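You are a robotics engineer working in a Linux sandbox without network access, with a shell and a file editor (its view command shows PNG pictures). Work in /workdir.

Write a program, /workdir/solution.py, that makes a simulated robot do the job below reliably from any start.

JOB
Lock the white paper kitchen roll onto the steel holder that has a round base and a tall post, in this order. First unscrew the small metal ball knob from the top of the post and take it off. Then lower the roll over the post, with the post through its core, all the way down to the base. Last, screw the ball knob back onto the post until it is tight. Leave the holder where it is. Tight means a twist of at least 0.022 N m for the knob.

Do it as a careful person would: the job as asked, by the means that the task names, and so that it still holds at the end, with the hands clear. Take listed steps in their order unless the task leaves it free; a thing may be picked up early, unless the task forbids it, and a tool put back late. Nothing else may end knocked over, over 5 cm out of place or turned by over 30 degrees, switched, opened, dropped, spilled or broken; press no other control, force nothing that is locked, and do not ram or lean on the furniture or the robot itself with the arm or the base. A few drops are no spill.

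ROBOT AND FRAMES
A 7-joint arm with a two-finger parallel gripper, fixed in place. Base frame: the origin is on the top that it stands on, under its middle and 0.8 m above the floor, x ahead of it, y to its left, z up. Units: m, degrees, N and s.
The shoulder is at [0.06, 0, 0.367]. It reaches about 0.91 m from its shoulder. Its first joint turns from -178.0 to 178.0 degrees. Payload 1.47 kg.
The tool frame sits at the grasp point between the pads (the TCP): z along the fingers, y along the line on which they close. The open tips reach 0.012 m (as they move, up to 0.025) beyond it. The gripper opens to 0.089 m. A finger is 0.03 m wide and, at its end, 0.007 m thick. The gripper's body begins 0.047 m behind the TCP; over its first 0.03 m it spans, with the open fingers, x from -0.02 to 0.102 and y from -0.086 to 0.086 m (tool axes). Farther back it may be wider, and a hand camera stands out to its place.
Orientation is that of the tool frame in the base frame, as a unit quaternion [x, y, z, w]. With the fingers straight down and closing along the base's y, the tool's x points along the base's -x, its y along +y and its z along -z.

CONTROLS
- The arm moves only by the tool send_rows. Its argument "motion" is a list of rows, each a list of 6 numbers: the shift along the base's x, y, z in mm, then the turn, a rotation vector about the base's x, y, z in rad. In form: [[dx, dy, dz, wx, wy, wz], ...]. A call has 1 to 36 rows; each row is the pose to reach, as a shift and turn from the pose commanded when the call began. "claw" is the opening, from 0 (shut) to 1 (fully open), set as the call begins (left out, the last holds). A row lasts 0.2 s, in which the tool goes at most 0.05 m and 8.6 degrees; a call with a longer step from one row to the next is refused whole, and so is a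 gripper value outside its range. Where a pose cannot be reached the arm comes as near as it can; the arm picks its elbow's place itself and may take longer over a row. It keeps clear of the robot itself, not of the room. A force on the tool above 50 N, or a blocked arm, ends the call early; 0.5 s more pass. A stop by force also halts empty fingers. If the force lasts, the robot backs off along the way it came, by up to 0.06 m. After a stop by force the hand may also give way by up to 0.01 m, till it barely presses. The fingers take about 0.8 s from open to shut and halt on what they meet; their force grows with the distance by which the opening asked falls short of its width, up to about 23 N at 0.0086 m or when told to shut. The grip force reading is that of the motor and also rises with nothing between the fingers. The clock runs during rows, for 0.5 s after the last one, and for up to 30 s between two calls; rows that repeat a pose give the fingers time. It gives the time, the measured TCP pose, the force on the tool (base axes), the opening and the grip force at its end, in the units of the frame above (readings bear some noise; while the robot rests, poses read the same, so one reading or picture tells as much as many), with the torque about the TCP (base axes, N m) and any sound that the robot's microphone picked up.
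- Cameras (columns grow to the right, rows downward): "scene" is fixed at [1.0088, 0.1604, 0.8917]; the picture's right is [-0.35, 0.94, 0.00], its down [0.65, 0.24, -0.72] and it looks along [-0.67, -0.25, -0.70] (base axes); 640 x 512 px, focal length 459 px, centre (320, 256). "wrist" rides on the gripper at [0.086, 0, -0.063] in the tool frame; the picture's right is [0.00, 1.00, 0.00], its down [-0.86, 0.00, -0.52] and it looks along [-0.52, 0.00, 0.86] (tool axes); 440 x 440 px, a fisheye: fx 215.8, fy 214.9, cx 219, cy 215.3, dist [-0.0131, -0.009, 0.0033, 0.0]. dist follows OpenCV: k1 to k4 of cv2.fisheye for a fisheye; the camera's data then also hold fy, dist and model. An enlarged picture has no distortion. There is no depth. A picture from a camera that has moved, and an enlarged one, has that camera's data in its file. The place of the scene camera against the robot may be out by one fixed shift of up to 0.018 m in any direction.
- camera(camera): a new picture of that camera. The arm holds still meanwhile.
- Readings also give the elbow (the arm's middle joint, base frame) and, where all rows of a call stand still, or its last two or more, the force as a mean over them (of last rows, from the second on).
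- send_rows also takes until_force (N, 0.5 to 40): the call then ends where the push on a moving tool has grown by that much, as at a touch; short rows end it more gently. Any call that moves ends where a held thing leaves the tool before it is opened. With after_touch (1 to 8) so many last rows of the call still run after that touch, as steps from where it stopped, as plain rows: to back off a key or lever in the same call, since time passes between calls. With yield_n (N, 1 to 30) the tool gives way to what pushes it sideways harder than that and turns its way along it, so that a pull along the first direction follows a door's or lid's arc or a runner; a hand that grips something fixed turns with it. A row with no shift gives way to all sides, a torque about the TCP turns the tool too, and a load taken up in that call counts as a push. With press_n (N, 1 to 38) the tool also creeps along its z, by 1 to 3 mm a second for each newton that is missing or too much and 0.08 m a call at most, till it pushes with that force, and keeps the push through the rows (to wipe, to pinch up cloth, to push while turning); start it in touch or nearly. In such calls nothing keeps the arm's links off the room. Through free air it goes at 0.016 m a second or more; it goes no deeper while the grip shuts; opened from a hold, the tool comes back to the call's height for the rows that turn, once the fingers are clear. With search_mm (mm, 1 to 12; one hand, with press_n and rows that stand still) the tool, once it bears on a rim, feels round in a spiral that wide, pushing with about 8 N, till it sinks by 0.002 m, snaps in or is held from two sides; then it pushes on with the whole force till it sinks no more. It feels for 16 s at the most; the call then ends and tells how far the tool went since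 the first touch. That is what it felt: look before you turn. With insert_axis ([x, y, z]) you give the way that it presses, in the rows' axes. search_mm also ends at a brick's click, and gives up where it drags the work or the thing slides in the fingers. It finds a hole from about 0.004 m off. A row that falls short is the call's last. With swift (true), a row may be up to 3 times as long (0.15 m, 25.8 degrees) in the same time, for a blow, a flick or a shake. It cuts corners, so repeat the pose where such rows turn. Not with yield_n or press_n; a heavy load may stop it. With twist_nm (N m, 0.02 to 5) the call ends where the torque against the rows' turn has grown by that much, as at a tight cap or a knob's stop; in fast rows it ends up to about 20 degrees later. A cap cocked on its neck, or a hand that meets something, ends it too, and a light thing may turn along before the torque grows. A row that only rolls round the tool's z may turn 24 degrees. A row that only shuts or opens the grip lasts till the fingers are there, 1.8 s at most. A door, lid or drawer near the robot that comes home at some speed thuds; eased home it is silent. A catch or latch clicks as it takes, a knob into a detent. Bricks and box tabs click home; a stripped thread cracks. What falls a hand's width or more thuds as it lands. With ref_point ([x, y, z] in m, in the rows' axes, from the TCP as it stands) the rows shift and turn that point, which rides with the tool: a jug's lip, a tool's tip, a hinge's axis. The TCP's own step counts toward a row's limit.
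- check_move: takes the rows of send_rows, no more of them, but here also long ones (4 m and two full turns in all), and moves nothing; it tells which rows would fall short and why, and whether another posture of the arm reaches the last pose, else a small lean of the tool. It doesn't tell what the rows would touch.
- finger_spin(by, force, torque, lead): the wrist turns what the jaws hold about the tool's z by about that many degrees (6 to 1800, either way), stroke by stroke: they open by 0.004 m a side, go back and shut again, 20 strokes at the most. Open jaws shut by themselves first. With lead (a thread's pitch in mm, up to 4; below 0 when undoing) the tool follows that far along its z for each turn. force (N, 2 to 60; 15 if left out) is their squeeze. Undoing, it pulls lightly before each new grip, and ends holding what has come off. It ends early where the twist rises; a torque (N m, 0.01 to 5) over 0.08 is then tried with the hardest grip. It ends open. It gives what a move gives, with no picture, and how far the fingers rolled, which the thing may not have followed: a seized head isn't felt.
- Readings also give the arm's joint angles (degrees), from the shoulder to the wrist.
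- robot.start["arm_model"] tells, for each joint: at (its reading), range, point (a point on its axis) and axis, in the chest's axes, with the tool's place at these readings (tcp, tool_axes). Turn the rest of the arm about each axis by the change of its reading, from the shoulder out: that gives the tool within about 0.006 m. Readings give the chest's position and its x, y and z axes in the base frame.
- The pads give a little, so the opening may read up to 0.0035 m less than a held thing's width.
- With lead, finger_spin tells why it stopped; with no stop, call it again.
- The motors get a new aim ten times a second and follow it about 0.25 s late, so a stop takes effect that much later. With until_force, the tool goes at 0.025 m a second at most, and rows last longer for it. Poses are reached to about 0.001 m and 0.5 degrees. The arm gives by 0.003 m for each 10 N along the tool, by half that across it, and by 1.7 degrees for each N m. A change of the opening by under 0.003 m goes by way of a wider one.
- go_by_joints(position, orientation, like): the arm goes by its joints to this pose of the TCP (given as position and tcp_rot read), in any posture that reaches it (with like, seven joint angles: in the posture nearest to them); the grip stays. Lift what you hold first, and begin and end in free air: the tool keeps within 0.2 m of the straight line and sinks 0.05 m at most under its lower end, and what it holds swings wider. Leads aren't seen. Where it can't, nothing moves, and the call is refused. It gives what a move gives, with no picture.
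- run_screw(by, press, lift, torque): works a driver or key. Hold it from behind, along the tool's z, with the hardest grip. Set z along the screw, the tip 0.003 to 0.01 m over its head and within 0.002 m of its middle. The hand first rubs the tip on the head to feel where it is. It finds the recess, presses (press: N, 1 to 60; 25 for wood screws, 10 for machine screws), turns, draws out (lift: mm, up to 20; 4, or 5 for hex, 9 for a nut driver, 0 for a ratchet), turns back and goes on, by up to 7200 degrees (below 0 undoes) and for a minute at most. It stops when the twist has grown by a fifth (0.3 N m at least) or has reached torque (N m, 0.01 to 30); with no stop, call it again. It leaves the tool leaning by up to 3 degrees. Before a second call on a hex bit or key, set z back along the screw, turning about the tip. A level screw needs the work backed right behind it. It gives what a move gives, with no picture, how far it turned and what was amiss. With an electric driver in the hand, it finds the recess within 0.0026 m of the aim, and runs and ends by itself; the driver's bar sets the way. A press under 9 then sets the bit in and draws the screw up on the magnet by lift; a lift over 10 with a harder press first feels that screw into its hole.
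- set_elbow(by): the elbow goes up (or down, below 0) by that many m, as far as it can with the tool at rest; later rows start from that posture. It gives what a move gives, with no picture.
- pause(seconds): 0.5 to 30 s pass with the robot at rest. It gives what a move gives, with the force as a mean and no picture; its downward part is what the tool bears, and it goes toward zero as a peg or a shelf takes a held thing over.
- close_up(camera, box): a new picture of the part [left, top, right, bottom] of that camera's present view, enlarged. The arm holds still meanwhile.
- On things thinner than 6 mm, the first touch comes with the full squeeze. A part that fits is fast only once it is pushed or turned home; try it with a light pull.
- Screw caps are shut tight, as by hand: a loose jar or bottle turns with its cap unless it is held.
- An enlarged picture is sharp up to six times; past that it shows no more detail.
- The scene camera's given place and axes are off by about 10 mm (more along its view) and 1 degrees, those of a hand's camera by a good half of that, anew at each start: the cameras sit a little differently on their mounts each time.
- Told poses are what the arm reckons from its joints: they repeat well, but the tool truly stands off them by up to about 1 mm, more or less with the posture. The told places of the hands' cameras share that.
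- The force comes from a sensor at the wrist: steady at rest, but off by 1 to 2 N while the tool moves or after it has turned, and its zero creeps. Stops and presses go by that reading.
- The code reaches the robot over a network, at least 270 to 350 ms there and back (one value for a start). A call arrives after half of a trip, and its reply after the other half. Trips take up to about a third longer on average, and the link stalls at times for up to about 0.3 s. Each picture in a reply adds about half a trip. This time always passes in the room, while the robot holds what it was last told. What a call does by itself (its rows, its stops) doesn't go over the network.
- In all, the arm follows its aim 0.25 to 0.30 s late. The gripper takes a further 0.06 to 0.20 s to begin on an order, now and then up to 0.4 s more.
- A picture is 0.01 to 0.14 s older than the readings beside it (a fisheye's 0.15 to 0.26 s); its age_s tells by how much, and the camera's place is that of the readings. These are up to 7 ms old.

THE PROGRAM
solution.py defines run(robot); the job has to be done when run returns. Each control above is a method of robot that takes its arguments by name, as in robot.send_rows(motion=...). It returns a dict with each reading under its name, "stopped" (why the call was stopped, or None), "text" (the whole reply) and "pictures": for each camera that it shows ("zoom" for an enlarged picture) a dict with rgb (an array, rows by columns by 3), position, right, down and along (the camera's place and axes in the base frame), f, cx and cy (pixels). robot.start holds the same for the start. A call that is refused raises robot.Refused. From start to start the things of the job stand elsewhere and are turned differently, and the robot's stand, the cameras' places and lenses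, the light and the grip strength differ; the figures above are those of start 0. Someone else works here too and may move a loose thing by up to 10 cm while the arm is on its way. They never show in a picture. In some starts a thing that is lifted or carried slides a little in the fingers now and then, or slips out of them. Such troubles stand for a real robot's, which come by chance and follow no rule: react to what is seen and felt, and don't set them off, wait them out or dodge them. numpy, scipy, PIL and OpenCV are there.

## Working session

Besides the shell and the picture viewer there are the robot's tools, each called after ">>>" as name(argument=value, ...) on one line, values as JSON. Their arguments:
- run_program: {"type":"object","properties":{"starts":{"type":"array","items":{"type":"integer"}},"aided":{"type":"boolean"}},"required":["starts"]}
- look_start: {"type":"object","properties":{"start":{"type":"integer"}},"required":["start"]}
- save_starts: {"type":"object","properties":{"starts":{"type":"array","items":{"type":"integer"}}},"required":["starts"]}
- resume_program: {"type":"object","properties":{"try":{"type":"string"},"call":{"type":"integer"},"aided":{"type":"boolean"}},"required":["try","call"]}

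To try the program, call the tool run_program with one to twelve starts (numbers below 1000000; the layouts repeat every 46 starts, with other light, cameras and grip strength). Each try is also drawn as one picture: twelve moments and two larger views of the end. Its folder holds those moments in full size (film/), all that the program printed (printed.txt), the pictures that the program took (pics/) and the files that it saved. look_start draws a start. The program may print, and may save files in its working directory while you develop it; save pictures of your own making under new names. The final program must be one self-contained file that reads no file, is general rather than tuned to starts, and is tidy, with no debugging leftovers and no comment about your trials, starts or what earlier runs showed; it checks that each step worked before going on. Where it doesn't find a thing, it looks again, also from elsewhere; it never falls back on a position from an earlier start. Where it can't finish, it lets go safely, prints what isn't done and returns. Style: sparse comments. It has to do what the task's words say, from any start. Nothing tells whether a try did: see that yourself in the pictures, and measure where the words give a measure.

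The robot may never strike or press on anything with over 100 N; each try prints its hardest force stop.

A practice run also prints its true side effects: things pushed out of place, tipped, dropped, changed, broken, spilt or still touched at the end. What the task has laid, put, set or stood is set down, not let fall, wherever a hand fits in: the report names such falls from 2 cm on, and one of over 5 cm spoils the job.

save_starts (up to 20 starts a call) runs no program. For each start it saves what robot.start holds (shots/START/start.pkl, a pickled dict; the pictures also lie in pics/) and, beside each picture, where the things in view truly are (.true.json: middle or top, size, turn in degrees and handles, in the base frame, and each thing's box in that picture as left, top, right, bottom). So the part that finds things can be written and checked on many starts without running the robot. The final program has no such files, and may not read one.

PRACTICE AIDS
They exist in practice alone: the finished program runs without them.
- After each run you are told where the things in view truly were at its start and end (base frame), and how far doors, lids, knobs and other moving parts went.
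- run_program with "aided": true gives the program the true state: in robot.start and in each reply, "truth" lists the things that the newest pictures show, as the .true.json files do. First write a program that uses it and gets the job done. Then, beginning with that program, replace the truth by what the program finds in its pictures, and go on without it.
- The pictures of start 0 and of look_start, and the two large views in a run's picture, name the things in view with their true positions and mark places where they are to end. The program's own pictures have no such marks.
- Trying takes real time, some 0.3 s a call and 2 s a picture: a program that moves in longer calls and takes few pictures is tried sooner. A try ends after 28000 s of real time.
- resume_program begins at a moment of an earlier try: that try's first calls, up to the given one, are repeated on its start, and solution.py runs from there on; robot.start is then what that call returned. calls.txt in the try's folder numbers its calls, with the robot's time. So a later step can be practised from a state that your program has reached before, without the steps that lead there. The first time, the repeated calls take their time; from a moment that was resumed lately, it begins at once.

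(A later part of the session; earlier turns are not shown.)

```bash
cd /workdir && cat parts/motion.py && cat parts/dev.py && cat build.py && cat ed.py
```

```text
class Trouble(Exception):
    pass


class NoRoom(Trouble):
    pass


class Lost(Trouble):
    def __init__(self, thing, place):
        super().__init__(f"the {thing} slipped out of the fingers")
        self.place = at(place, 0)


def lean_to(direction, start=-UP):
    """The smallest turn that takes start to direction."""
    hinge = np.cross(start, direction)
    return Rot.from_rotvec(unit(hinge) * np.arctan2(np.linalg.norm(hinge), start @ direction))


def eased(rows):
    """Shares of a way that takes about so many rows, starting and ending gently."""
    n = int(np.ceil(rows)) + 2
    pace = np.minimum(np.minimum(np.arange(1, n + 1), np.arange(n, 0, -1)), 3)
    return list(np.cumsum(pace) / pace.sum()) + [1.0]


class Arm:
    """Moves in absolute poses. At a twist of 0 the hand's camera is on the side away from the robot."""

    def __init__(self, robot):
        self.robot = robot
        self.hub = np.array(robot.start["chest position"]) + robot.start["arm_model"]["point"][1]
        self.holding = None
        self.trail = []
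        self.read(robot.start)

    def read(self, reply):
        self.joints = reply["joint angles"]
        self.p = np.array(reply["position"], float)
        self.R = Rot.from_quat(reply["tcp_rot"])
        self.opening = reply["opening"]
        stopped = reply["stopped"] or ""
        note_reply(reply)  #dev
        if self.holding and (self.opening < 0.012 or "left the tool" in stopped):
            thing, self.holding = self.holding, None
            raise Lost(thing, self.p)
        return stopped

    def polar(self, p):
        return np.degrees(np.arctan2(p[1] - self.hub[1], p[0] - self.hub[0])), apart(p, self.hub)

    def place(self, bearing, radius, z):
        a = np.radians(bearing)
        return at(self.hub + radius * np.array([np.cos(a), np.sin(a), 0]), z)

    def outward(self, p):
        return unit((p - self.hub) * [1, 1, 0])

    def leaning(self, p, lean):
        """The turn that swings the fingers outward by lean degrees."""
        return Rot.from_rotvec(np.cross(self.outward(p), UP) * np.radians(lean))

    def hand(self, p, twist, pitch=0):
        """The hand's orientation at p; a pitch above 0 raises the camera's side."""
        upright = Rot.from_euler("z", self.polar(p)[0] + 180 - twist, degrees=True) * Rot.from_quat([0, 1, 0, 0])
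        return upright * Rot.from_euler("y", pitch, degrees=True)

    def facing(self, p, direction):
        """The twist that has the camera on that side of the hand."""
        return wrap(self.polar(p)[0] - np.degrees(np.arctan2(direction[1], direction[0])))

    def split(self, p, R):
        """An orientation as twist and lean."""
        lean = lean_to(R.apply(UP))
        return self.facing(p, (lean.inv() * R).apply([1, 0, 0])), lean.as_rotvec()

    @property
    def twist(self):
        return self.joints[6] + wrap(self.split(self.p, self.R)[0] - self.joints[6])

    def wrist(self, p, R):
        along, out = R.apply(UP), self.outward(p)
        return p - 0.247 * along - 0.076 * unit(out - (out @ along) * along)

    def reaches(self, p, R):
        return np.linalg.norm(self.wrist(p, R) - self.hub) < 0.637

    def above(self, p, z):
        """The place at height z nearest to p that the upright hand reaches."""
        bearing, radius = self.polar(p)
        farthest = 0.076 + np.sqrt(max(0.635 ** 2 - (z + 0.247 - self.hub[2]) ** 2, 0.04))
        return self.place(bearing, np.clip(radius, 0.15, farthest), z)

    def gap(self, way, R, pillars):
        """The least room that hand and forearm leave to upright (place, radius, top) things along a way."""
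        wrist = self.wrist(way[-1], R)
        forearm = wrist + np.outer([0, 0.08, 0.16, 0.24], unit(self.hub + 0.3 * UP - wrist)) - way[-1]
        balls = np.vstack([R.apply(HAND[:, :3]), 0.5 * (forearm[0] - 0.16 * R.apply(UP)), forearm])
        radii = np.r_[HAND[:, 3], 0.055, 0.065, 0.05, 0.05, 0.05]
        balls = balls + np.linspace(way[:-1], way[1:], 10).reshape(-1, 1, 3)
        return min(np.min(np.hypot(np.maximum(apart(balls, place) - radius, 0), np.maximum(balls[..., 2] - top, 0))
                          - radii) for place, radius, top in pillars)

    def rows(self, poses):
        return [np.r_[(p - self.p) * 1000, (R * self.R.inv()).as_rotvec()].tolist() for p, R in poses]

    def can_go(self, poses):
        text = self.robot.check_move(motion=self.rows(poses))["text"]
        note("check", text[:150])  #dev
        return "fall short" not in text

    def send(self, poses, jaws=None, **options):
        """Run through poses; gives the reason if a move that feels its way was stopped."""
        feeling = bool(options)
        if jaws is not None:
            options["claw"] = float(np.clip(jaws / JAWS, 0, 1))
        poses = dev_drop(self, poses)  #dev
        while poses:
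            n = 1
            while n < min(36, len(poses)) and (poses[n][1] * self.R.inv()).magnitude() < 2.9:
                n += 1
            stopped = self.read(self.robot.send_rows(motion=self.rows(poses[:n]), **options))
            if "left the tool" in stopped:
                n = int(np.argmin(np.linalg.norm(np.array(self.rows(poses[:n])) * np.repeat([1, 300], 3), axis=1)))
            elif stopped and feeling or "press_n" in options:
                return stopped
            elif stopped:
                raise Trouble(f"the arm was {stopped}")
            elif np.linalg.norm(poses[n - 1][0] - self.p) > 0.015:
                raise NoRoom("the arm did not get where it was sent")
            poses = poses[n:]
        return ""

    def line(self, p, R=None, step=0.02, spin=6.0, hold=1, **options):
        turn = np.zeros(3) if R is None else (R * self.R.inv()).as_rotvec()
        n = int(np.ceil(max(np.linalg.norm(p - self.p) / step, np.degrees(np.linalg.norm(turn)) / spin, 1)))
        parts = [(i + 1) / n for i in range(n)] + [1.0] * hold
        return self.send([(self.p + t * (p - self.p), Rot.from_rotvec(t * turn) * self.R) for t in parts], **options)

    def arc(self, p, R, step=0.03, spin=6.0, **options):
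        """Round the robot's front to a pose, easing in and out and never winding the wrist up."""
        a = np.r_[self.polar(self.p), self.p[2], self.twist, self.split(self.p, self.R)[1]]
        twist, lean = self.split(p, R)
        d = np.r_[self.polar(p), p[2], twist, lean] - a
        length = np.hypot(np.radians(d[0]) * max(a[1], a[1] + d[1]), np.hypot(d[1], d[2]))
        angle = abs(d[0] - d[3]) + np.degrees(np.linalg.norm(d[4:]))
        poses = []
        for t in eased(max(length / step, angle / spin, abs(d[0]) / spin)):
            c = a + t * d
            q = self.place(*c[:3])
            poses.append((q, Rot.from_rotvec(c[4:]) * self.hand(q, c[3])))
        return self.send(poses, **options)

    def roll(self, by, pivot=None, spin=18.0, **options):
        """Turn the hand clockwise, seen from above, about the upright through pivot."""
        pivot = self.p if pivot is None else pivot
        n = int(np.ceil(abs(by) / spin)) or 1
        turns = [Rot.from_euler("z", -by * min(i / n, 1), degrees=True) for i in range(1, n + 2)]
        return self.send([(pivot + turn.apply(self.p - pivot), turn * self.R) for turn in turns], **options)

    def by_joints(self, p, twist):
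        """To an upright pose with the elbow up, if there is a way."""
        try:
            stopped = self.read(self.robot.go_by_joints(
                position=p.tolist(), orientation=self.hand(p, twist).as_quat().tolist(),
                like=[float(self.polar(p)[0]), 0, 0, 100, 0, 100, float(twist)]))
        except self.robot.Refused:
            note("by_joints refused", p, twist)  #dev
            return False
        if stopped:
            raise Trouble(f"the arm was {stopped}")
        return True

    def rise(self):
        """Back up the way that the hand came down, and upright to a height that clears everything."""
        while self.trail:
            p, R = self.trail.pop()
            if p[2] > self.p[2]:
                self.line(p, R)
        z = HOVER if self.holding == "knob" else TRAVEL
        if self.p[2] < z - 0.005 or self.R.apply(UP)[2] > -0.98:
            p = self.above(self.p, max(z, self.p[2]))
            self.arc(p, self.hand(p, np.clip(self.twist, -170, 170)))
        return z

    def travel(self, p, twist):
        """Over everything on the table to the place above p."""
        goal = self.above(p, self.rise())
        if not self.holding:
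            if self.opening < 0.04:
                self.jaws(JAWS)
            if self.by_joints(goal, twist):
                return
            bearing = self.polar(self.p)[0]
            if abs(bearing) > 110:
                # Behind the mast: draw the hand in and pass inside it.
                for radius in (0.3, 0.15):
                    any(self.by_joints(self.place(bearing + more, radius, 0.5), 0) for more in (0, 30, -30))
                self.by_joints(self.place(np.clip(bearing, -80, 80), 0.15, 0.5), 0)
                if self.by_joints(goal, twist):
                    return
        self.arc(goal, self.hand(goal, twist))

    def settle(self, p, R):
        for _ in range(2):
            if np.linalg.norm(p - self.p) > 0.0005 or (R * self.R.inv()).magnitude() > 0.006:
                self.line(p, R, step=0.006, spin=3.0)

    def feel(self, p, R=None, step=0.005, force=3.0):
        """Toward a pose till something is touched; tells whether it was."""
        return bool(self.line(p, R, step=step, spin=2.0, until_force=force))

    def jaws(self, width):
        self.send([(self.p, self.R)] * 6, jaws=width)

    def grip(self, thing, least, most):
        """Shut the fingers; they open again unless they meet something of that width."""
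        width = self.opening
        self.jaws(0)
        if least < self.opening < most:
            self.holding = thing
        else:
            self.jaws(max(width, 0.045))
        return bool(self.holding)

    def release(self, width):
        self.holding = None
        self.jaws(width)


class Eyes:
    def __init__(self, arm):
        self.arm, self.robot = arm, arm.robot
        self.mount = np.zeros(6)
        self.view = None

    def scene(self):
        return View(self.robot.camera(camera="scene")["pictures"]["scene"])

    def look(self):
        reply = self.robot.camera(camera="wrist")
        note_truth(reply)  #dev
        self.view = View(reply["pictures"]["wrist"], self.arm.R, self.mount)
        return self.view

    def close_up(self, point, radius):
        """An enlarged picture of what lies within radius of a point in the last view."""
        size = len(self.view.rgb)
        half = int(np.clip(self.view.pic["f"] * radius / np.linalg.norm(point - self.view.eye), 36, 0.3 * size))
        u, v = np.clip(self.view.project(point), half, size - half).astype(int).tolist()
        reply = self.robot.close_up(camera="wrist", box=[u - half, v - half, u + half, v + half])
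        return View(reply["pictures"]["zoom"], self.arm.R, self.mount)

    def pick_out(self, view, shape, centre, span, depth=0.006):
        """The likeliest place of an upright thing within span of centre: (score, foot)."""
        step = max(2 * np.linalg.norm(centre + shape.z[-1] * UP - view.eye) / view.pic["f"], span / 150)
        found = search(view, shape, centre, span, step, blur=1.2, gap=0.015)
        best = max((snap(view, shape, foot, UP, 2 * step, depth) for _, foot in found),
                   key=first, default=(0.0, centre))
        note("pick_out", name_of(shape), [round(f[0], 2) for f in found], round(best[0], 2), best[1])  #dev
        return best

    def measure(self, shape, foot, span, depth):
        """An upright thing's middle from a close-up: (score, middle, that view)."""
        size = np.hypot(shape.r.max(), 0.5 * (shape.z[-1] - shape.z[0]))
        view = self.close_up(foot + shape.middle * UP, 1.25 * size + span)
        score, foot = snap(view, shape, foot, UP, span, depth)
        foot, _, share = fit([view], shape, foot, shift=[max(depth, 0.003)] * 3, reach=3)
        note("measure", name_of(shape), round(score, 2), round(share, 2), foot)  #dev
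        return score, foot + shape.middle * UP, view

    def fallen_roll(self, centre, span):
        """The likeliest place of a roll on its side in the last view: (score, middle, axis)."""
        view = self.view
        tone = cv2.GaussianBlur(view.rgb.min(2).astype(np.float32), (0, 0), 1)
        white = (tone * view.valid / np.percentile(tone, 97)).astype(np.float32)
        step = 2 * np.linalg.norm(centre - view.eye) / view.pic["f"]
        found = []
        for axis in compass(48)[:24]:
            half = FALLEN_ROLL.middle * axis
            found += [(score, foot, axis) for score, foot in search(
                view, FALLEN_ROLL, at(centre, ROLL_RADIUS) - half, span, step, axis, blur=1.5, keep=1,
                where=lambda p: view.sample(white, view.project(p + half + 0.02 * compass(8))).min() > 0.55)]
        best = max((refine(view, FALLEN_ROLL, foot, axis, shift=(0.01, 0.01, 0.004), tilt=4, reach=5)
                    for _, foot, axis in sorted(found, key=first)[-6:]), key=first, default=(0.0, centre, UP))
        note("fallen roll", *best, true_pose("roll"))  #dev
        return best

    def shiny_balls(self, centre, span):
        """The middles of steely, knob-sized things round centre, the likeliest first."""
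        view = self.close_up(centre, span + 0.01)
        step = 2 * np.linalg.norm(centre - view.eye) / view.pic["f"]
        found = search(view, KNOB, centre, span, step, blur=1.2, keep=14, gap=0.02)
        note("shiny", [round(score, 2) for score, _ in found])  #dev
        middles = [foot + KNOB.middle * UP for score, foot in found if score > 0.3]
        return [middle for middle in middles if steely(view, middle) == 1]

    def knob_pose(self, guess, span):
        """How a loose knob lies, from a close-up: (score, middle, axis from its hole to its top)."""
        view = self.close_up(guess, 0.025 + span)
        reach = max(0.002 * view.pic["f"] / np.linalg.norm(guess - view.eye), 3)
        fits = []
        for axis in [UP, -UP, *compass(16)]:
            foot = guess - KNOB.middle * axis
            for foot in (foot, snap(view, LOOSE_KNOB, foot, axis, span, 0.03)[1]):
                score, middle, found = refine(view, LOOSE_KNOB, foot, axis, shift=[0.006] * 3,
                                              tilt=2 if axis[2] else 8, reach=reach)
                fits.append((0.65 * score + 0.35 * ringed(view, KNOB, middle - KNOB.middle * found, found), middle, found))
        score, middle, axis = max(fits, key=first)
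        score *= steely(view, middle)
        note("knob pose", round(score, 2), middle, axis, true_pose("knob"))  #dev
        return score, middle, unit(axis * (UP if abs(axis[2]) > 0.7 else 1 - UP))


import traceback
np.set_printoptions(precision=4, suppress=True, linewidth=200)
LOG = []; TRUTH = {}
def note_start(robot):
    LOG.append(open("log.txt", "w", buffering=1)); note_truth(robot.start)
def note(*a):
    if LOG: print(*[round(float(x), 4) if isinstance(x, (float, np.floating)) else x for x in a], file=LOG[0])
def note_truth(reply):
    for t in reply.get("truth") or []: TRUTH[t["name"].split()[-1]] = t
def note_reply(r):
    note_truth(r)
    note("  .", r["t"], r["position"], "J", [round(j) for j in r["joint angles"]], "F", r.get("mean force", r["contact_force"]), "T", r["ft_torque"][2], "op", r["opening"], (r["stopped"] or "")[:60], r.get("fingers rolled", ""), [str(r[k])[:90] for k in r if "sound" in k or "reach" in k] or "",
         [(k, t["centre"], t["tilt"], t["yaw"]) for k, t in TRUTH.items() if k in ("roll", "knob", "stand") and r["stopped"]] or "")
def truth_gap(name, p):
    return (np.array(p) - TRUTH[name]["centre"])[:2] if name in TRUTH else None
def truth_tool(name, arm, dz):
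    return (arm.R.inv().apply(np.array(TRUTH[name]["centre"]) + [0, 0, dz] - arm.p), TRUTH[name]["tilt"]) if name in TRUTH else None
def note_trace():
    note(traceback.format_exc())
def name_of(shape):
    return next((k for k, v in globals().items() if v is shape), "?")
def true_pose(name):
    t = TRUTH.get(name); return t and (t["centre"], t["tilt"], t["yaw"])
STATE = {"step": "", "drop": None}
DROPS = {}
RESUME = None
def dev_step(job, name):
    note("STEP", name); STATE["step"] = name.split()[0]
    if name.startswith("finding"):
        STATE["drop"] = DROPS.get(round(job.robot.start["position"][0], 4))
def dev_resume(job, steps):
    return RESUME(job, steps) if RESUME else steps
def dev_drop(arm, poses):
    """test of the recoveries: let go once, at a share of the first level carry of a step"""
    plan = STATE["drop"]
    if plan and arm.holding and plan[0] == STATE["step"] and apart(poses[-1][0], arm.p) > 0.08:
        STATE["drop"] = None
        arm.send(poses[:max(1, int(plan[1] * len(poses)))])
        note("TEST DROP")
        arm.robot.send_rows(motion=[[0] * 6] * 4, claw=min((arm.opening + 0.02) / JAWS, 1)); arm.jaws(0)
    return poses
import sys
dev='final' not in sys.argv
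src=''.join(open(f'parts/{n}.py').read() for n in ['vision','things']+(['dev'] if dev else [])+['motion','job'])
if not dev: src=''.join(l for l in src.splitlines(True) if not l.rstrip().endswith('#dev'))
open('solution.py','w').write(src); compile(src,'solution.py','exec'); print(len(src.splitlines()),'lines')
def sub(path,a,b):
    s=open(path).read(); assert s.count(a)==1,(path,a,s.count(a)); open(path,'w').write(s.replace(a,b))
def between(path,a,b,new):
    s=open(path).read(); assert s.count(a)==1,(path,a,s.count(a)); i=s.index(a); j=s.index(b,i) if b else len(s); open(path,'w').write(s[:i]+new+s[j:])
V,T,M,J,D=['parts/%s.py'%n for n in ('vision','things','motion','job','dev')]
```

```bash
cd /workdir && sed -n 278,375p parts/job.py
```

```text
                        + 3 * abs(R.inv().apply(axis)[1]) + abs(pitch) / 200 + abs(twist) / 1000
                        + 3 * sum(R.inv().apply(jaw_line)[1] ** 6 for jaw_line in blocked))
                p = knob_tcp(middle, knob_rest(axis), R)
                plans.append((cost, R, [p - R.apply([0, 0, 0.06]), p]))
        return plans

    def grip_sighting(self, middle, axis):
        """Check a sighting from nearby and grip it; gives how the knob is tipped in the fingers, or None."""
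        blocked = []
        for _ in range(7):
            self.knob = at(middle, 0)
            R, _ = self.approach(self.knob_grips(middle, axis, blocked))
            self.eyes.look()
            score, seen, seen_axis = self.eyes.knob_pose(middle, 0.012)
            if score < 0.5:
                break
            seen = self.resting(seen, seen_axis, 0.005)
            note("knob err", seen - TRUTH["knob"]["centre"] if TRUTH else "")  #dev
            agrees = seen_axis @ axis > 0.95 and np.linalg.norm(seen - middle) < 0.012
            middle, axis = seen, seen_axis
            if agrees:
                if self.close_on_knob(knob_tcp(middle, knob_rest(axis), R), R):
                    return tipping(axis, R)
                blocked.append(R.apply([0, 1, 0]))
        return None

    def take_knob(self):
        """Grip the knob, on the post or off it; gives how it is tipped in the fingers, or None."""
        if self.knob is None or apart(self.knob, self.post) < 0.06:
            height = self.over_post(0)
            if height is not None:
                return 0.0 if self.unscrew(height) else None
            self.knob = self.post if self.knob is None else self.knob
        for middle, axis in self.knob_sightings():
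            with suppress(NoRoom):
                tipped = self.grip_sighting(middle, axis)
                if tipped is not None:
                    return tipped
        raise Trouble("the knob was not found or could not be gripped")

    def with_knob(self, use):
        """Get the knob square into the fingers, however it lies, and use it."""
        for _ in range(16):
            try:
                tipped = self.take_knob()
                if tipped is not None and abs(tipped) > 3:
                    self.park(np.clip(tipped, *PITCHES))
                elif tipped is not None and use():
                    return
            except Lost as lost:
                print(f"Looking for the knob: {lost}.")
                note("LOST", lost.place)  #dev
                self.knob = lost.place
            self.arm.rise()
        raise Trouble("the knob could not be handled")

    def parking(self, pitch=0, size=0.04):
        """Plans to stand the knob on bare table, where the hand still fits once the roll is on."""
        plans = []
        for cost, spot in self.bare_spots(size, [(self.post, 0.13), (self.roll, 0.13)]):
            for twist in (0, -45, 45, -90, 90) if pitch < 25 else (-90, 90, -60, 60):
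                R = self.arm.hand(spot, twist, pitch)
                p = knob_tcp(at(spot, KNOB.middle), KNOB.middle, R)
                way = [p + 0.018 * UP, p - 0.008 * UP]
                gap = self.arm.gap(way, R, self.pillars(girth=0.06))
                if gap > 0.005:
                    plans.append((cost - 20 * min(gap, 0.04) + abs(twist) / 1000, R, way))
        return plans

    def park(self, pitch=0):
        arm = self.arm
        plans = self.parking(pitch)
        while True:
            R, way = self.approach(plans)
            if arm.feel(way[1], R, step=0.001):
                break
            plans = [plan for plan in plans if apart(plan[2][1], way[1]) > 0.03]
        arm.line(arm.p + 0.0007 * UP)
        arm.release(0.05)
        self.knob = at(arm.p + R.apply([0, 0, 0.014]), 0)
        arm.rise()
        return True

    def held_knob(self):
        """The knob's foot in the tool's axes."""
        arm = self.arm
        score, middle, _ = self.eyes.measure(KNOB, arm.p + arm.R.apply([0, 0, KNOB_GRIP + 0.003]), 0.008, 0.008)
        held = arm.R.inv().apply(middle - KNOB.middle * UP - arm.p)
        note("held knob", held, "true", truth_tool("knob", arm, -0.0125))  #dev
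        return held * [1, 0, 1] if score > 0.35 else np.array([0, 0, KNOB_GRIP])

    def seat_knob(self):
        """Set the knob on the stud and give it its first turn; it has to sink onto the stud for that."""
        arm = self.arm
        for twist in (-45, -90, 0):
            self.over_post(twist)
            held = self.held_knob()
            R = arm.hand(self.post, arm.twist)
```

```bash
cd /workdir && cat parts/vision.py parts/things.py; cat ex/fall.py; cat exp.py; cat sm.sh
```

```text
from contextlib import suppress
from copy import copy
from itertools import combinations

import cv2
import numpy as np
from scipy.optimize import least_squares
from scipy.spatial.transform import Rotation as Rot

UP = np.array([0.0, 0.0, 1.0])


def unit(v):
    return v / (np.linalg.norm(v, axis=-1, keepdims=True) + 1e-12)


def at(p, z):
    return np.array([p[0], p[1], z])


def apart(a, b):
    return np.linalg.norm((a - b)[..., :2], axis=-1)


def wrap(angle):
    return (angle + 180.0) % 360.0 - 180.0


def compass(n):
    a = 2 * np.pi * np.arange(n) / n
    return np.c_[np.cos(a), np.sin(a), 0 * a]


def first(row):
    return row[0]


class Shape:
    """A round body: rows of (radius, height, part) from its foot up; part 0 is not looked for."""

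    def __init__(self, profile, marks=(), grain=48):
        rows = np.array(profile, float)
        self.r, self.z, self.part = rows[:, 0], rows[:, 1], rows[:, 2].astype(int)
        self.marks, self.grain = marks, grain
        self.middle = 0.5 * (self.z[0] + self.z[-1])
        faces = unit(np.c_[np.diff(self.z), -np.diff(self.r)])
        self.faces = np.vstack([[0, -1], faces, [0, 1]])

    def outline(self, foot, axis, eye, fine=1):
        """Points, tangents and parts of the outline that an eye sees."""
        sight = eye - foot
        high = sight @ axis
        e1 = unit(sight - high * axis + 1e-9 * np.cross(axis, [1.0, 0.3, 0.0]))
        frame = np.array([e1, np.cross(axis, e1), axis])
        far = sight @ e1
        a = (np.arange(self.grain * fine) + 0.5) * 2 * np.pi / (self.grain * fine)
        c, s = np.cos(a), np.sin(a)
        out = []

        def ring(r, z, part, keep):
            out.append(np.c_[r * c, r * s, z + 0 * c, -s, c, 0 * c, part + 0 * c][keep])

        for i, (r, z, part) in enumerate(zip(self.r, self.z, self.part)):
            lo, hi = self.faces[i], self.faces[i + 1]
            if part and lo[0] * hi[1] - lo[1] * hi[0] > 0:
                front = [n[0] * (far * c - r) + n[1] * (high - z) > 0 for n in (lo, hi)]
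                ring(r, z, part, front[0] != front[1])
            if part and i + 1 < len(self.r) and hi[0] > 0.1:
                cos = (r - hi[1] / hi[0] * (high - z)) / max(far, 1e-6)
                dr, dz = self.r[i + 1] - r, self.z[i + 1] - z
                n = int(np.clip(np.hypot(dr, dz) / r * self.grain / 8, 1, 14) * fine)
                t = (np.arange(n) + 0.5) / n
                for sin in (np.sqrt(1 - cos ** 2) * np.array([1, -1]) if abs(cos) < 1 else ()):
                    along = np.tile([dr * cos, dr * sin, dz, part], (n, 1))
                    out.append(np.c_[(r + t * dr) * cos, (r + t * dr) * sin, z + t * dz, along])
        for r, z, part in self.marks:
            if abs(high - z) > 0.3 * far:
                ring(r, z, part, slice(None))
        out = np.vstack(out)
        out = out[~self.hides(out[:, :3], np.array([far, 0, high]))]
        return foot + out[:, :3] @ frame, unit(out[:, 3:6]) @ frame, out[:, 6].astype(int)

    def hides(self, points, eye):
        ray = eye - points
        rise = np.where(np.abs(ray[:, 2:]) < 1e-6, 1e-6, ray[:, 2:])
        ends = (self.z - points[:, 2:]) / rise
        lo, hi = np.minimum(ends[:, :-1], ends[:, 1:]), np.maximum(ends[:, :-1], ends[:, 1:])
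        near = -np.sum(points[:, :2] * ray[:, :2], 1) / (np.sum(ray[:, :2] ** 2, 1) + 1e-12)
        t = np.hstack([ends, np.clip(near[:, None], lo, hi)])
        q = points[:, None] + t[..., None] * ray[:, None]
        solid = np.hstack([self.r + 0 * ends, np.interp(q[:, len(self.r):, 2], self.z, self.r)])
        return np.any((t > 1e-3) & (t < 1) & (np.hypot(q[..., 0], q[..., 1]) < solid - 2e-4), 1)


class View:
    """A picture with its camera. tool is the hand's orientation, for a camera that rides on it."""

    def __init__(self, picture, tool=Rot.identity(), mount=np.zeros(6)):
        self.pic, self.tool = picture, tool
        self.rgb = np.asarray(picture["rgb"])
        self.fisheye = picture.get("model") == "fisheye"
        self.aim(mount)
        h, w = self.rgb.shape[:2]
        self.valid = np.zeros((h, w), np.float32)
        self.valid[3:-3, 3:-3] = 1
        if self.fisheye:
            v, u = np.mgrid[:h, :w]
            self.valid *= (np.hypot(u - w / 2, v - h / 2) < 0.505 * w) & (v < 0.8 * h)
        tone = np.sqrt(self.rgb.astype(np.float32) + 10)
        tone = cv2.GaussianBlur(tone, (0, 0), 0.7 if self.fisheye else 0.9)
        self.gx = cv2.Sobel(tone, cv2.CV_32F, 1, 0, scale=1 / 8)
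        self.gy = cv2.Sobel(tone, cv2.CV_32F, 0, 1, scale=1 / 8)
        slope = np.sqrt((self.gx ** 2 + self.gy ** 2).mean(2))
        self.faint = float(np.clip(4 * np.percentile(slope[self.valid > 0], 25), 0.05, 0.16))

    def aim(self, mount):
        """mount: the camera's shift and turn, in tool axes, against what it tells."""
        self.eye = self.pic["position"] + self.tool.apply(mount[:3])
        told = np.array([self.pic[k] for k in ("right", "down", "along")], float)
        self.axes = Rot.from_rotvec(self.tool.apply(mount[3:])).apply(told)

    def squeezed(self, middle, factors):
        """This view of a soft thing that is scaled about middle by factors along the tool's axes."""
        flat = self.tool.as_matrix() @ np.diag(factors) @ self.tool.as_matrix().T
        view = copy(self)
        view.eye, view.axes = middle + np.linalg.solve(flat, self.eye - middle), self.axes @ flat
        return view

    def project(self, points):
        q = (points - self.eye) @ self.axes.T
        p = self.pic
        if self.fisheye:
            r = np.hypot(q[..., 0], q[..., 1]) + 1e-9
            t = np.minimum(np.arctan2(r, q[..., 2]), 1.5)
            k, t2 = p["dist"], t * t
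            scale = t * (1 + t2 * (k[0] + t2 * (k[1] + t2 * (k[2] + t2 * k[3])))) / r
        else:
            scale = 1 / np.maximum(q[..., 2], 1e-3)
        return np.stack([p["cx"] - 0.5 + p["f"] * q[..., 0] * scale,
                         p["cy"] - 0.5 + p.get("fy", p["f"]) * q[..., 1] * scale], -1)

    @staticmethod
    def sample(image, uv):
        return cv2.remap(image, np.atleast_2d(uv[..., 0]).astype(np.float32),
                         np.atleast_2d(uv[..., 1]).astype(np.float32), cv2.INTER_LINEAR)

    def sees(self, points):
        return self.sample(self.valid, self.project(np.atleast_2d(points)))[0] > 0.5

    def normals(self, points, tangents):
        d = unit(self.project(points + 1e-4 * tangents) - self.project(points))
        return np.c_[d[:, 1], -d[:, 0]]

    def grain(self, blur):
        """The edges' direction as a doubled angle, of length 1 where it is clear."""
        xx, yy, xy = [cv2.GaussianBlur(m.mean(2), (0, 0), blur)
                      for m in (self.gx ** 2, self.gy ** 2, self.gx * self.gy)]
        weight = self.valid / (xx + yy + self.faint ** 2)
        return np.dstack([(xx - yy) * weight, 2 * xy * weight, self.valid])

    def edges(self, uv, normals, reach):
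        """Distance along each normal to the likeliest edge, and that edge's strength (0 to 1)."""
        steps = np.arange(-int(reach) - 2, int(reach) + 3)
        line = uv[:, None] + steps[:, None] * normals[:, None]
        gx, gy = self.sample(self.gx, line), self.sample(self.gy, line)
        nx, ny = normals[:, :1, None], normals[:, 1:, None]
        across = np.sqrt(((gx * nx + gy * ny) ** 2).mean(2))
        along = np.sqrt(((gx * ny - gy * nx) ** 2).mean(2))
        left, mid, right = across[:, :-2], across[:, 1:-1], across[:, 2:]
        clean = np.maximum(mid - 2 * along[:, 1:-1], 0)
        strength = clean / (clean + self.faint) * (mid >= left) * (mid > right)
        strength = strength * self.sample(self.valid, line)[:, 1:-1]
        k = np.argmax(strength * np.exp(-0.5 * (steps[1:-1] / reach) ** 2), 1)
        i = np.arange(len(k))
        bend = np.minimum(left[i, k] - 2 * mid[i, k] + right[i, k], -1e-6)
        return steps[1:-1][k] + np.clip(0.5 * (left - right)[i, k] / bend, -0.5, 0.5), strength[i, k]


def rate(view, field, shape, foot, axis, offsets):
    """How well the outline lies along the picture's edges at each offset: 0 by chance, 1 at best."""
    points, tangents, part = shape.outline(foot, axis, view.eye)
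    if not len(points):
        return np.zeros(len(offsets))
    n = view.normals(points, tangents)
    got = view.sample(field, view.project(points + offsets[:, None]))
    agree = got[..., 0] * (n[:, 0] ** 2 - n[:, 1] ** 2) + got[..., 1] * 2 * n[:, 0] * n[:, 1]
    parts = [agree[:, part == k].sum(1) / (0.5 * got[:, part == k, 2].sum(1) + 0.5 * np.sum(part == k) + 2)
             for k in np.unique(part)]
    return 0.6 * np.mean(parts, 0) + 0.4 * np.min(parts, 0)


def search(view, shape, centre, span, step, axis=UP, blur=1.0, keep=4, gap=0.04, where=None):
    """The places around centre, at its height, whose outline fits best: (score, foot), best first."""
    field = view.grain(blur)
    cells = int(np.ceil(span / (10 * step) - 0.5))
    within = np.mgrid[-4.5:5, -4.5:5, 0:1].reshape(3, -1).T * step
    scores, feet = [], []
    for cell in np.mgrid[-cells:cells + 1, -cells:cells + 1, 0:1].reshape(3, -1).T * 10 * step:
        foot = centre + cell
        if np.linalg.norm(cell) > span + 7 * step or (where and not where(foot)):
            continue
        if view.sees(foot + np.outer([shape.z[0], shape.z[-1]], axis)).any():
            scores.append(rate(view, field, shape, foot, axis, within))
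            feet.append(foot + within)
    found = []
    if scores:
        scores, feet = np.concatenate(scores), np.vstack(feet)
        while len(found) < keep and scores.max() > 0:
            best = int(np.argmax(scores))
            found.append((float(scores[best]), feet[best]))
            scores[np.linalg.norm(feet - feet[best], axis=1) < gap] = -1
    return found


def snap(view, shape, foot, axis, span, depth):
    """The best place within span across the line of sight and depth along it: (score, foot)."""
    sight = foot + shape.middle * axis - view.eye
    far = np.linalg.norm(sight)
    side = unit(np.cross(view.axes[1], sight))
    frame = np.array([side, np.cross(unit(sight), side), unit(sight)])
    pixel = far / view.pic["f"]
    for step in (max(span / 9, pixel), pixel):
        deep = min(step * far / shape.r.max(), depth / 2) + 1e-9
        n, m = int(np.ceil(span / step)), int(round(depth / deep))
        offsets = np.mgrid[-n:n + 1, -n:n + 1, -m:m + 1].reshape(3, -1).T * [step, step, deep] @ frame
        scores = rate(view, view.grain(0.6 * step / pixel + 0.3), shape, foot, axis, offsets)
        foot, span, depth = foot + offsets[np.argmax(scores)], 1.5 * step, min(depth, 1.5 * deep)
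    return float(scores.max()), foot


def fit(views, shape, foot, axis=UP, shift=(0.01, 0.01, 0.01), tilt=0.0, reach=4.0):
    """Pull a shape's outline onto the edges nearby. Gives its foot, its axis and the share matched."""
    middle = shape.middle
    pivot = foot + middle * axis
    across = unit(np.cross(axis, np.eye(3)[np.argmin(np.abs(axis))]))
    hinges = np.array([across, np.cross(axis, across)])
    spread = np.r_[shift, np.radians([tilt, tilt])]
    x = np.zeros(5)
    for width in list(np.geomspace(reach, 1.6, 6)) + [1.6]:
        centre = pivot + x[:3] * spread[:3]
        now = Rot.from_rotvec(x[3:] * spread[3:] @ hinges).apply(axis)
        rows, gaps, weights, hits = [], [], [], []
        for view in views:
            points, tangents, _ = shape.outline(centre - middle * now, now, view.eye, fine=3)
            keep = view.sees(points) if len(points) else []
            if np.sum(keep) < 8:
                continue
            points, n = points[keep], view.normals(points[keep], tangents[keep])
            uv = view.project(points)
            gap, strength = view.edges(uv, n, width)
            moves = list(np.eye(3)) + [np.cross(h, points - centre) for h in hinges]
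            slopes = [np.sum((view.project(points + 1e-5 * m) - uv) * n, 1) / 1e-5 for m in moves]
            rows.append(np.array(slopes).T * spread)
            gaps.append(gap)
            weights.append(strength)
            hits.append((np.abs(gap) < 1.3) & (strength > 0.3))
        if not rows:
            return foot, axis, 0.0
        rows, gaps, weights = np.vstack(rows), np.concatenate(gaps), np.concatenate(weights)
        dx = np.zeros(5)
        for soft in (0.6 * width, 0.4 * width, 0.3 * width, 0.3 * width):
            w = weights / (1 + ((gaps - rows @ dx) / soft) ** 2) ** 2 * 0.3
            dx = np.linalg.solve(rows.T @ (w[:, None] * rows) + np.eye(5), rows.T @ (w * gaps) - x)
        x += dx
    now = Rot.from_rotvec(x[3:] * spread[3:] @ hinges).apply(axis)
    return pivot + x[:3] * spread[:3] - middle * now, now, float(np.concatenate(hits).mean())


def refine(view, shape, foot, axis, **how):
    """Fit a guess and rate it: (score, middle, axis)."""
    foot, axis, _ = fit([view], shape, foot, axis, **how)
    score = rate(view, view.grain(0.9), shape, foot, axis, np.zeros((1, 3)))[0]
    return float(score), foot + shape.middle * axis, axis


def ringed(view, shape, foot, axis):
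    """The share of the outline that lies on an edge, on its worst three eighths."""
    points, tangents, _ = shape.outline(foot, axis, view.eye, fine=2)
    uv = view.project(points)
    gap, strength = view.edges(uv, view.normals(points, tangents), 3)
    hits = (np.abs(gap) < max(2, 0.0008 * view.pic["f"] / np.linalg.norm(foot - view.eye))) & (strength > 0.3)
    round_it = np.argsort(np.arctan2(*(uv - uv.mean(0)).T))
    return np.sort([eighth.mean() for eighth in np.array_split(hits[round_it], 8)])[:3].mean()


def steely(view, middle):
    """1 if the patch round a point is grey and mottled like polished steel, less if only mottled, 0 if plain."""
    disc = np.mgrid[-8:9, -8:9].reshape(2, -1).T * 0.00135
    disc = disc[np.linalg.norm(disc, axis=1) < 0.011]
    rgb = view.sample(view.rgb, view.project(middle + disc @ view.axes[:2]))[0].astype(float)
    tone = rgb.mean(1) / np.percentile(view.rgb.mean(2), 95)
    colour = np.median(np.ptp(rgb, axis=1) / (rgb.max(1) + 20))
    note("steely", np.round([np.ptp(np.percentile(tone, [5, 95])), np.mean((tone > 0.35) & (tone < 0.82)), colour], 2), middle)  #dev
    if np.ptp(np.percentile(tone, [5, 95])) < 0.19:
        return 0.0
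    return 1.0 if np.mean((tone > 0.35) & (tone < 0.82)) > 0.22 and colour < 0.3 else 0.85


def slide(view, point, z):
    """Move a point along the line of sight to height z."""
    return view.eye + (point - view.eye) * (z - view.eye[2]) / (point[2] - view.eye[2])


def solve_mount(sightings, guess):
    """The hand camera's mount and the post's place from (view, seen point, true height, doubt in range)."""
    def misses(x):
        out = [x[:3] / 0.006, x[3:6] / 0.012]
        for view, seen, z, doubt in sightings:
            ray = Rot.from_rotvec(view.tool.apply(x[3:6])).apply(seen - view.eye)
            miss = view.eye + view.tool.apply(x[:3]) + ray - at(x[6:], z)
            deep = miss @ unit(ray)
            out += [(miss - deep * unit(ray)) / (0.002 * np.linalg.norm(ray)), [deep / doubt]]
        return np.concatenate(out)

    best = least_squares(misses, np.r_[np.zeros(6), guess[:2]], loss="soft_l1", x_scale=0.001)
    return best.x[:6], at(best.x[6:], 0), float(np.abs(best.fun[6:]).max())


def bare_table(views, cell=0.004):
    """The bare points of the table, and how far it is bare round each of them."""
    grid = np.mgrid[-0.4:0.95:cell, -0.8:0.8:cell, 0:1][..., 0].transpose(1, 2, 0)

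    def near(image):
        return cv2.GaussianBlur(image.astype(np.float32), (0, 0), 0.016 / cell)

    maps = []
    for view in views:
        uv = view.project(grid)
        seen = view.sample(view.valid, uv) * (uv[..., 1] < 0.57 * len(view.rgb))
        seen *= unit(view.eye - grid)[..., 2] > 0.55
        grey = cv2.GaussianBlur(view.sample(np.log(view.rgb.astype(np.float32) + 15).mean(2), uv), (0, 0), 0.8)
        maps.append((view.eye, near(seen) > 0.9, grey - near(grey)))

    # Only what lies in the table's plane looks the same from two places.
    agree, votes = np.zeros(grid.shape[:2]), np.zeros(grid.shape[:2])
    for (eye1, seen1, a), (eye2, seen2, b) in combinations(maps, 2):
        if apart(eye1, eye2) > 0.08:
            votes += seen1 & seen2
            agree += seen1 & seen2 & (near(a * b) > 0.8 * np.sqrt(near(a * a) * near(b * b)) + 0.004)
    bare = (agree >= 1) & (agree >= 0.4 * votes)
    room = cv2.distanceTransform(bare.astype(np.uint8), cv2.DIST_L2, 5) * cell
    return grid[bare], room[bare]


BASE_TOP, SEAT, STUD_TOP, THREAD_MM = 0.012, 0.263, 0.275, 1.25
ROLL_HEIGHT, ROLL_RADIUS, CORE_RADIUS = 0.225, 0.0488, 0.0197
BALL = [(0.0118, 0.0), (0.0160, 0.0102), (0.0160, 0.0197), (0.0102, 0.025)]
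STAND = [(0.072, 0.0, 1), (0.071, 0.011, 1), (0.006, 0.014, 2), (0.006, 0.262, 0)]

KNOB = Shape([(r, z, 1) for r, z in BALL])
LOOSE_KNOB = Shape([(r, z, 1) for r, z in BALL], marks=[(0.0098, 0.0251, 1), (0.0045, -1e-4, 2)])
BASE = Shape([(0.072, 0.0, 0), (0.069, BASE_TOP, 0)], marks=[(0.069, BASE_TOP + 1e-4, 1)])
STUD = Shape([(0.006, 0.245, 1), (0.006, 0.262, 1), (0.004, 0.264, 1), (0.004, STUD_TOP, 1)],
             marks=[(0.004, STUD_TOP + 1e-4, 2)])
HOLDER = Shape(STAND + [(r, z + SEAT, 3) for r, z in BALL], grain=32)
BARE_HOLDER = Shape(STAND, grain=32)
ROLL = Shape([(ROLL_RADIUS, 0.0, 1), (ROLL_RADIUS, ROLL_HEIGHT, 2)],
             marks=[(CORE_RADIUS, ROLL_HEIGHT + 1e-4, 3)], grain=32)
HELD_ROLL = Shape([(ROLL_RADIUS, 0.0, 1), (ROLL_RADIUS, 0.01, 2), (ROLL_RADIUS, ROLL_HEIGHT, 0)],
                  marks=[(ROLL_RADIUS, ROLL_HEIGHT + 1e-4, 3), (CORE_RADIUS, ROLL_HEIGHT + 1e-4, 4)])
FALLEN_ROLL = Shape([(ROLL_RADIUS, 0.0, 1), (ROLL_RADIUS, 0.001, 2), (ROLL_RADIUS, ROLL_HEIGHT, 3)], grain=32)

JAWS = 0.089
TRAVEL = 0.40
HOVER = 0.33
KNOB_GRIP = 0.0265
WALL_GRIP = np.array([0.0, 0.032, 0.003])
HANGING = (WALL_GRIP + ROLL_HEIGHT * UP, -UP)  # the held roll's foot and axis in the tool's axes
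PITCHES = (-22, 55)

# The hand as balls in the tool's axes: x, y, z, radius.
HAND = np.array([(0, side * y, z, r) for side in (1, -1) for y, z, r in
                 ((0.028, 0.008, 0.015), (0.035, -0.012, 0.016), (0.05, -0.035, 0.02),
                  (0.064, -0.062, 0.022), (0.032, -0.062, 0.022), (0.03, -0.09, 0.03))]
                + [(0, 0, -0.062, 0.022), (0.04, 0, -0.07, 0.022), (0.082, 0, -0.07, 0.025), (0, 0, -0.095, 0.036),
                   (0, 0, -0.125, 0.042), (0, 0, -0.16, 0.044), (0, 0, -0.2, 0.046), (0, 0, -0.24, 0.048)])
PLANS={0.3128:[(0.58,0.0,178),(0.62,0.0,10),(0.60,-0.03,150)],0.3108:[(0.52,0.05,175),(0.54,0.0,188),(0.42,0.14,-50)]}
def run(robot):
    note_start(robot); job=Job(robot); arm=job.arm; eyes=job.eyes
    job.survey(); job.knob=job.post
    def T(): t=TRUTH["roll"]; return t["centre"],t["tilt"],t["yaw"]
    held=False
    for x,y,deg in PLANS[round(robot.start["position"][0],4)]:
      try:
        if not held:
            place,axis=job.find(ROLL,job.roll); job.roll,job.fallen=at(place,0),axis[2]<0.7
            held=job.pick_fallen_roll(place,axis) if job.fallen else job.pick_roll()
            if not held: print("no hold"); arm.rise(); continue
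        spot=np.array([x,y,0]); job.carry_roll(at(spot,0.08),HANGING)
        d=np.array([np.cos(np.radians(deg)),np.sin(np.radians(deg)),0]); tilt=Rot.from_rotvec(np.cross(UP,d)*np.radians(35))
        R=tilt*arm.R; arm.line(at(spot,0.05)-R.apply(HANGING[0]),R,step=0.01,spin=3); arm.feel(arm.p-0.03*UP,step=0.003)
        arm.release(0.06); arm.line(arm.p+R.apply([0,0,-0.07]),step=0.03); arm.rise(); job.roll=spot+0.1*d; held=False
        for k in range(4):
            place,axis=job.find(ROLL,job.roll); job.roll,job.fallen=at(place,0),axis[2]<0.7
            print("found",place,axis,T()); note("CASE",deg,k)
            held=job.pick_fallen_roll(place,axis) if job.fallen else job.pick_roll()
            if held: break
            print("  failed",arm.p); arm.rise()
        if held:
            eyes.look(); h=job.held_roll(HANGING); print("  held",h,arm.opening,truth_tool("roll",arm,0),arm.joints)
      except Trouble as e:
        note_trace(); print("trouble",e); held=bool(arm.holding)
        if isinstance(e,Lost): job.roll=e.place
        if not held: arm.rise()
"""append an experiment to the dev build"""
import sys,subprocess
subprocess.run(['python3','build.py'])
src=open('solution.py').read()+'\n\n'+open(sys.argv[1]).read()
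open('solution.py','w').write(src); compile(src,'solution.py','exec')
#!/bin/bash
# short story of a run
grep -E "^(STEP|LOST|TEST|knob pose|knob err|fallen|approach|touched|twist stop|blocked|left to|roll on|turns|mount|check would|base off|on post|held knob|by_joints)|Trouble:" runs/$1/log.txt | cut -c1-${2:-150}
```

```bash
cd /workdir && sed -n 369,400p parts/job.py; cat t27.py; ls runs | tail -12
```

```text
    def seat_knob(self):
        """Set the knob on the stud and give it its first turn; it has to sink onto the stud for that."""
        arm = self.arm
        for twist in (-45, -90, 0):
            self.over_post(twist)
            held = self.held_knob()
            R = arm.hand(self.post, arm.twist)
            aim = self.post - R.apply(held)
            arm.settle(aim + (STUD_TOP + 0.006) * UP, R)
            if arm.feel(aim + (SEAT + 0.002) * UP, R, step=0.0008, force=2.5):
                note("touched at", arm.p[2] - held[2])  #dev
                if arm.p[2] - held[2] > STUD_TOP - 0.0025:
                    arm.send([(arm.p, arm.R)] * 3, press_n=5, search_mm=4)
                    note("touched after search at", arm.p[2] - held[2])  #dev
                if arm.p[2] - held[2] < STUD_TOP - 0.0025:
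                    arm.roll(120, arm.p + arm.R.apply(held), spin=8)
                    arm.release(0.05)
                    self.knob = None
                    return True
            arm.line(at(arm.p, HOVER), step=0.01)
        return False

    def tighten(self):
        """Spin the knob most of the way down, then turn slowly so that the holder is not dragged round."""
        arm = self.arm
        arm.holding = None
        left = min(self.turns, 2400) - 550
        while left > 30:
            reply = self.robot.finger_spin(by=min(left, 1800), lead=THREAD_MM, torque=0.05)
            left -= max(abs(reply["fingers rolled"]), 100)
            if arm.read(reply):
                break
from solution import *
import json,glob
arm=Arm.__new__(Arm); arm.hub=np.array([0.06,0,0.367])
L=[]
for d in sorted(glob.glob('shots/*')):
    T={}
    for f in glob.glob(d+'/pics/*.true.json'):
        j=json.load(open(f)); j=j if isinstance(j,list) else j.get('things',j)
        for t in j: T[t['name'].split()[-1]]=np.array(t['centre'])
    if 'stand' in T and 'roll' in T: L.append((at(T['stand'],0),at(T['roll'],0)))
print(len(L)); rng=np.random.default_rng(0)
job=Job.__new__(Job); job.arm=arm
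def plans(mid,ax,post,yaws):
    for out in (ax,-ax):
        for yaw in yaws:
            R,way=job.end_grip(mid,out,yaw); w0=way[0]-0.247*R.apply(UP)
            if all(arm.reaches(q,R) for q in way) and np.hypot(*w0[:2])>0.25 and arm.gap([arm.above(way[0],0.4)]+way,R,[(post,0.006,0.275)])>0.001: return True
    return False
res=[]
for k in range(400):
    post,roll=L[k%len(L)]; a=rng.uniform(0,2*np.pi); ax=np.array([np.cos(a),np.sin(a),0])
    mid=roll+(post-roll)*rng.uniform(0,0.9)+ax*rng.uniform(0.05,0.25)+np.cross(UP,ax)*rng.normal(0,0.04)+0.049*UP
    t=np.clip((post-mid)@ax,-0.11,0.11)
    if apart(mid+t*ax,post)<0.06 or apart(mid,arm.hub)<0.2: continue
    res.append([plans(mid,ax,post,range(-m,m+1,10)) for m in (10,20,30,40)]+[apart(mid,arm.hub),np.degrees(np.arccos(abs(ax@arm.outward(mid))))])
res=np.array(res); print(len(res),res[:,:4].mean(0)); print(sorted((round(float(r),2),int(a)) for r,a in res[res[:,2]==0,4:]))
025_start0
025_start1
025_start2
025_start3
025_start5
025_start8
026_start1
026_start4
027_start1
027_start4
028_start2
028_start4
```

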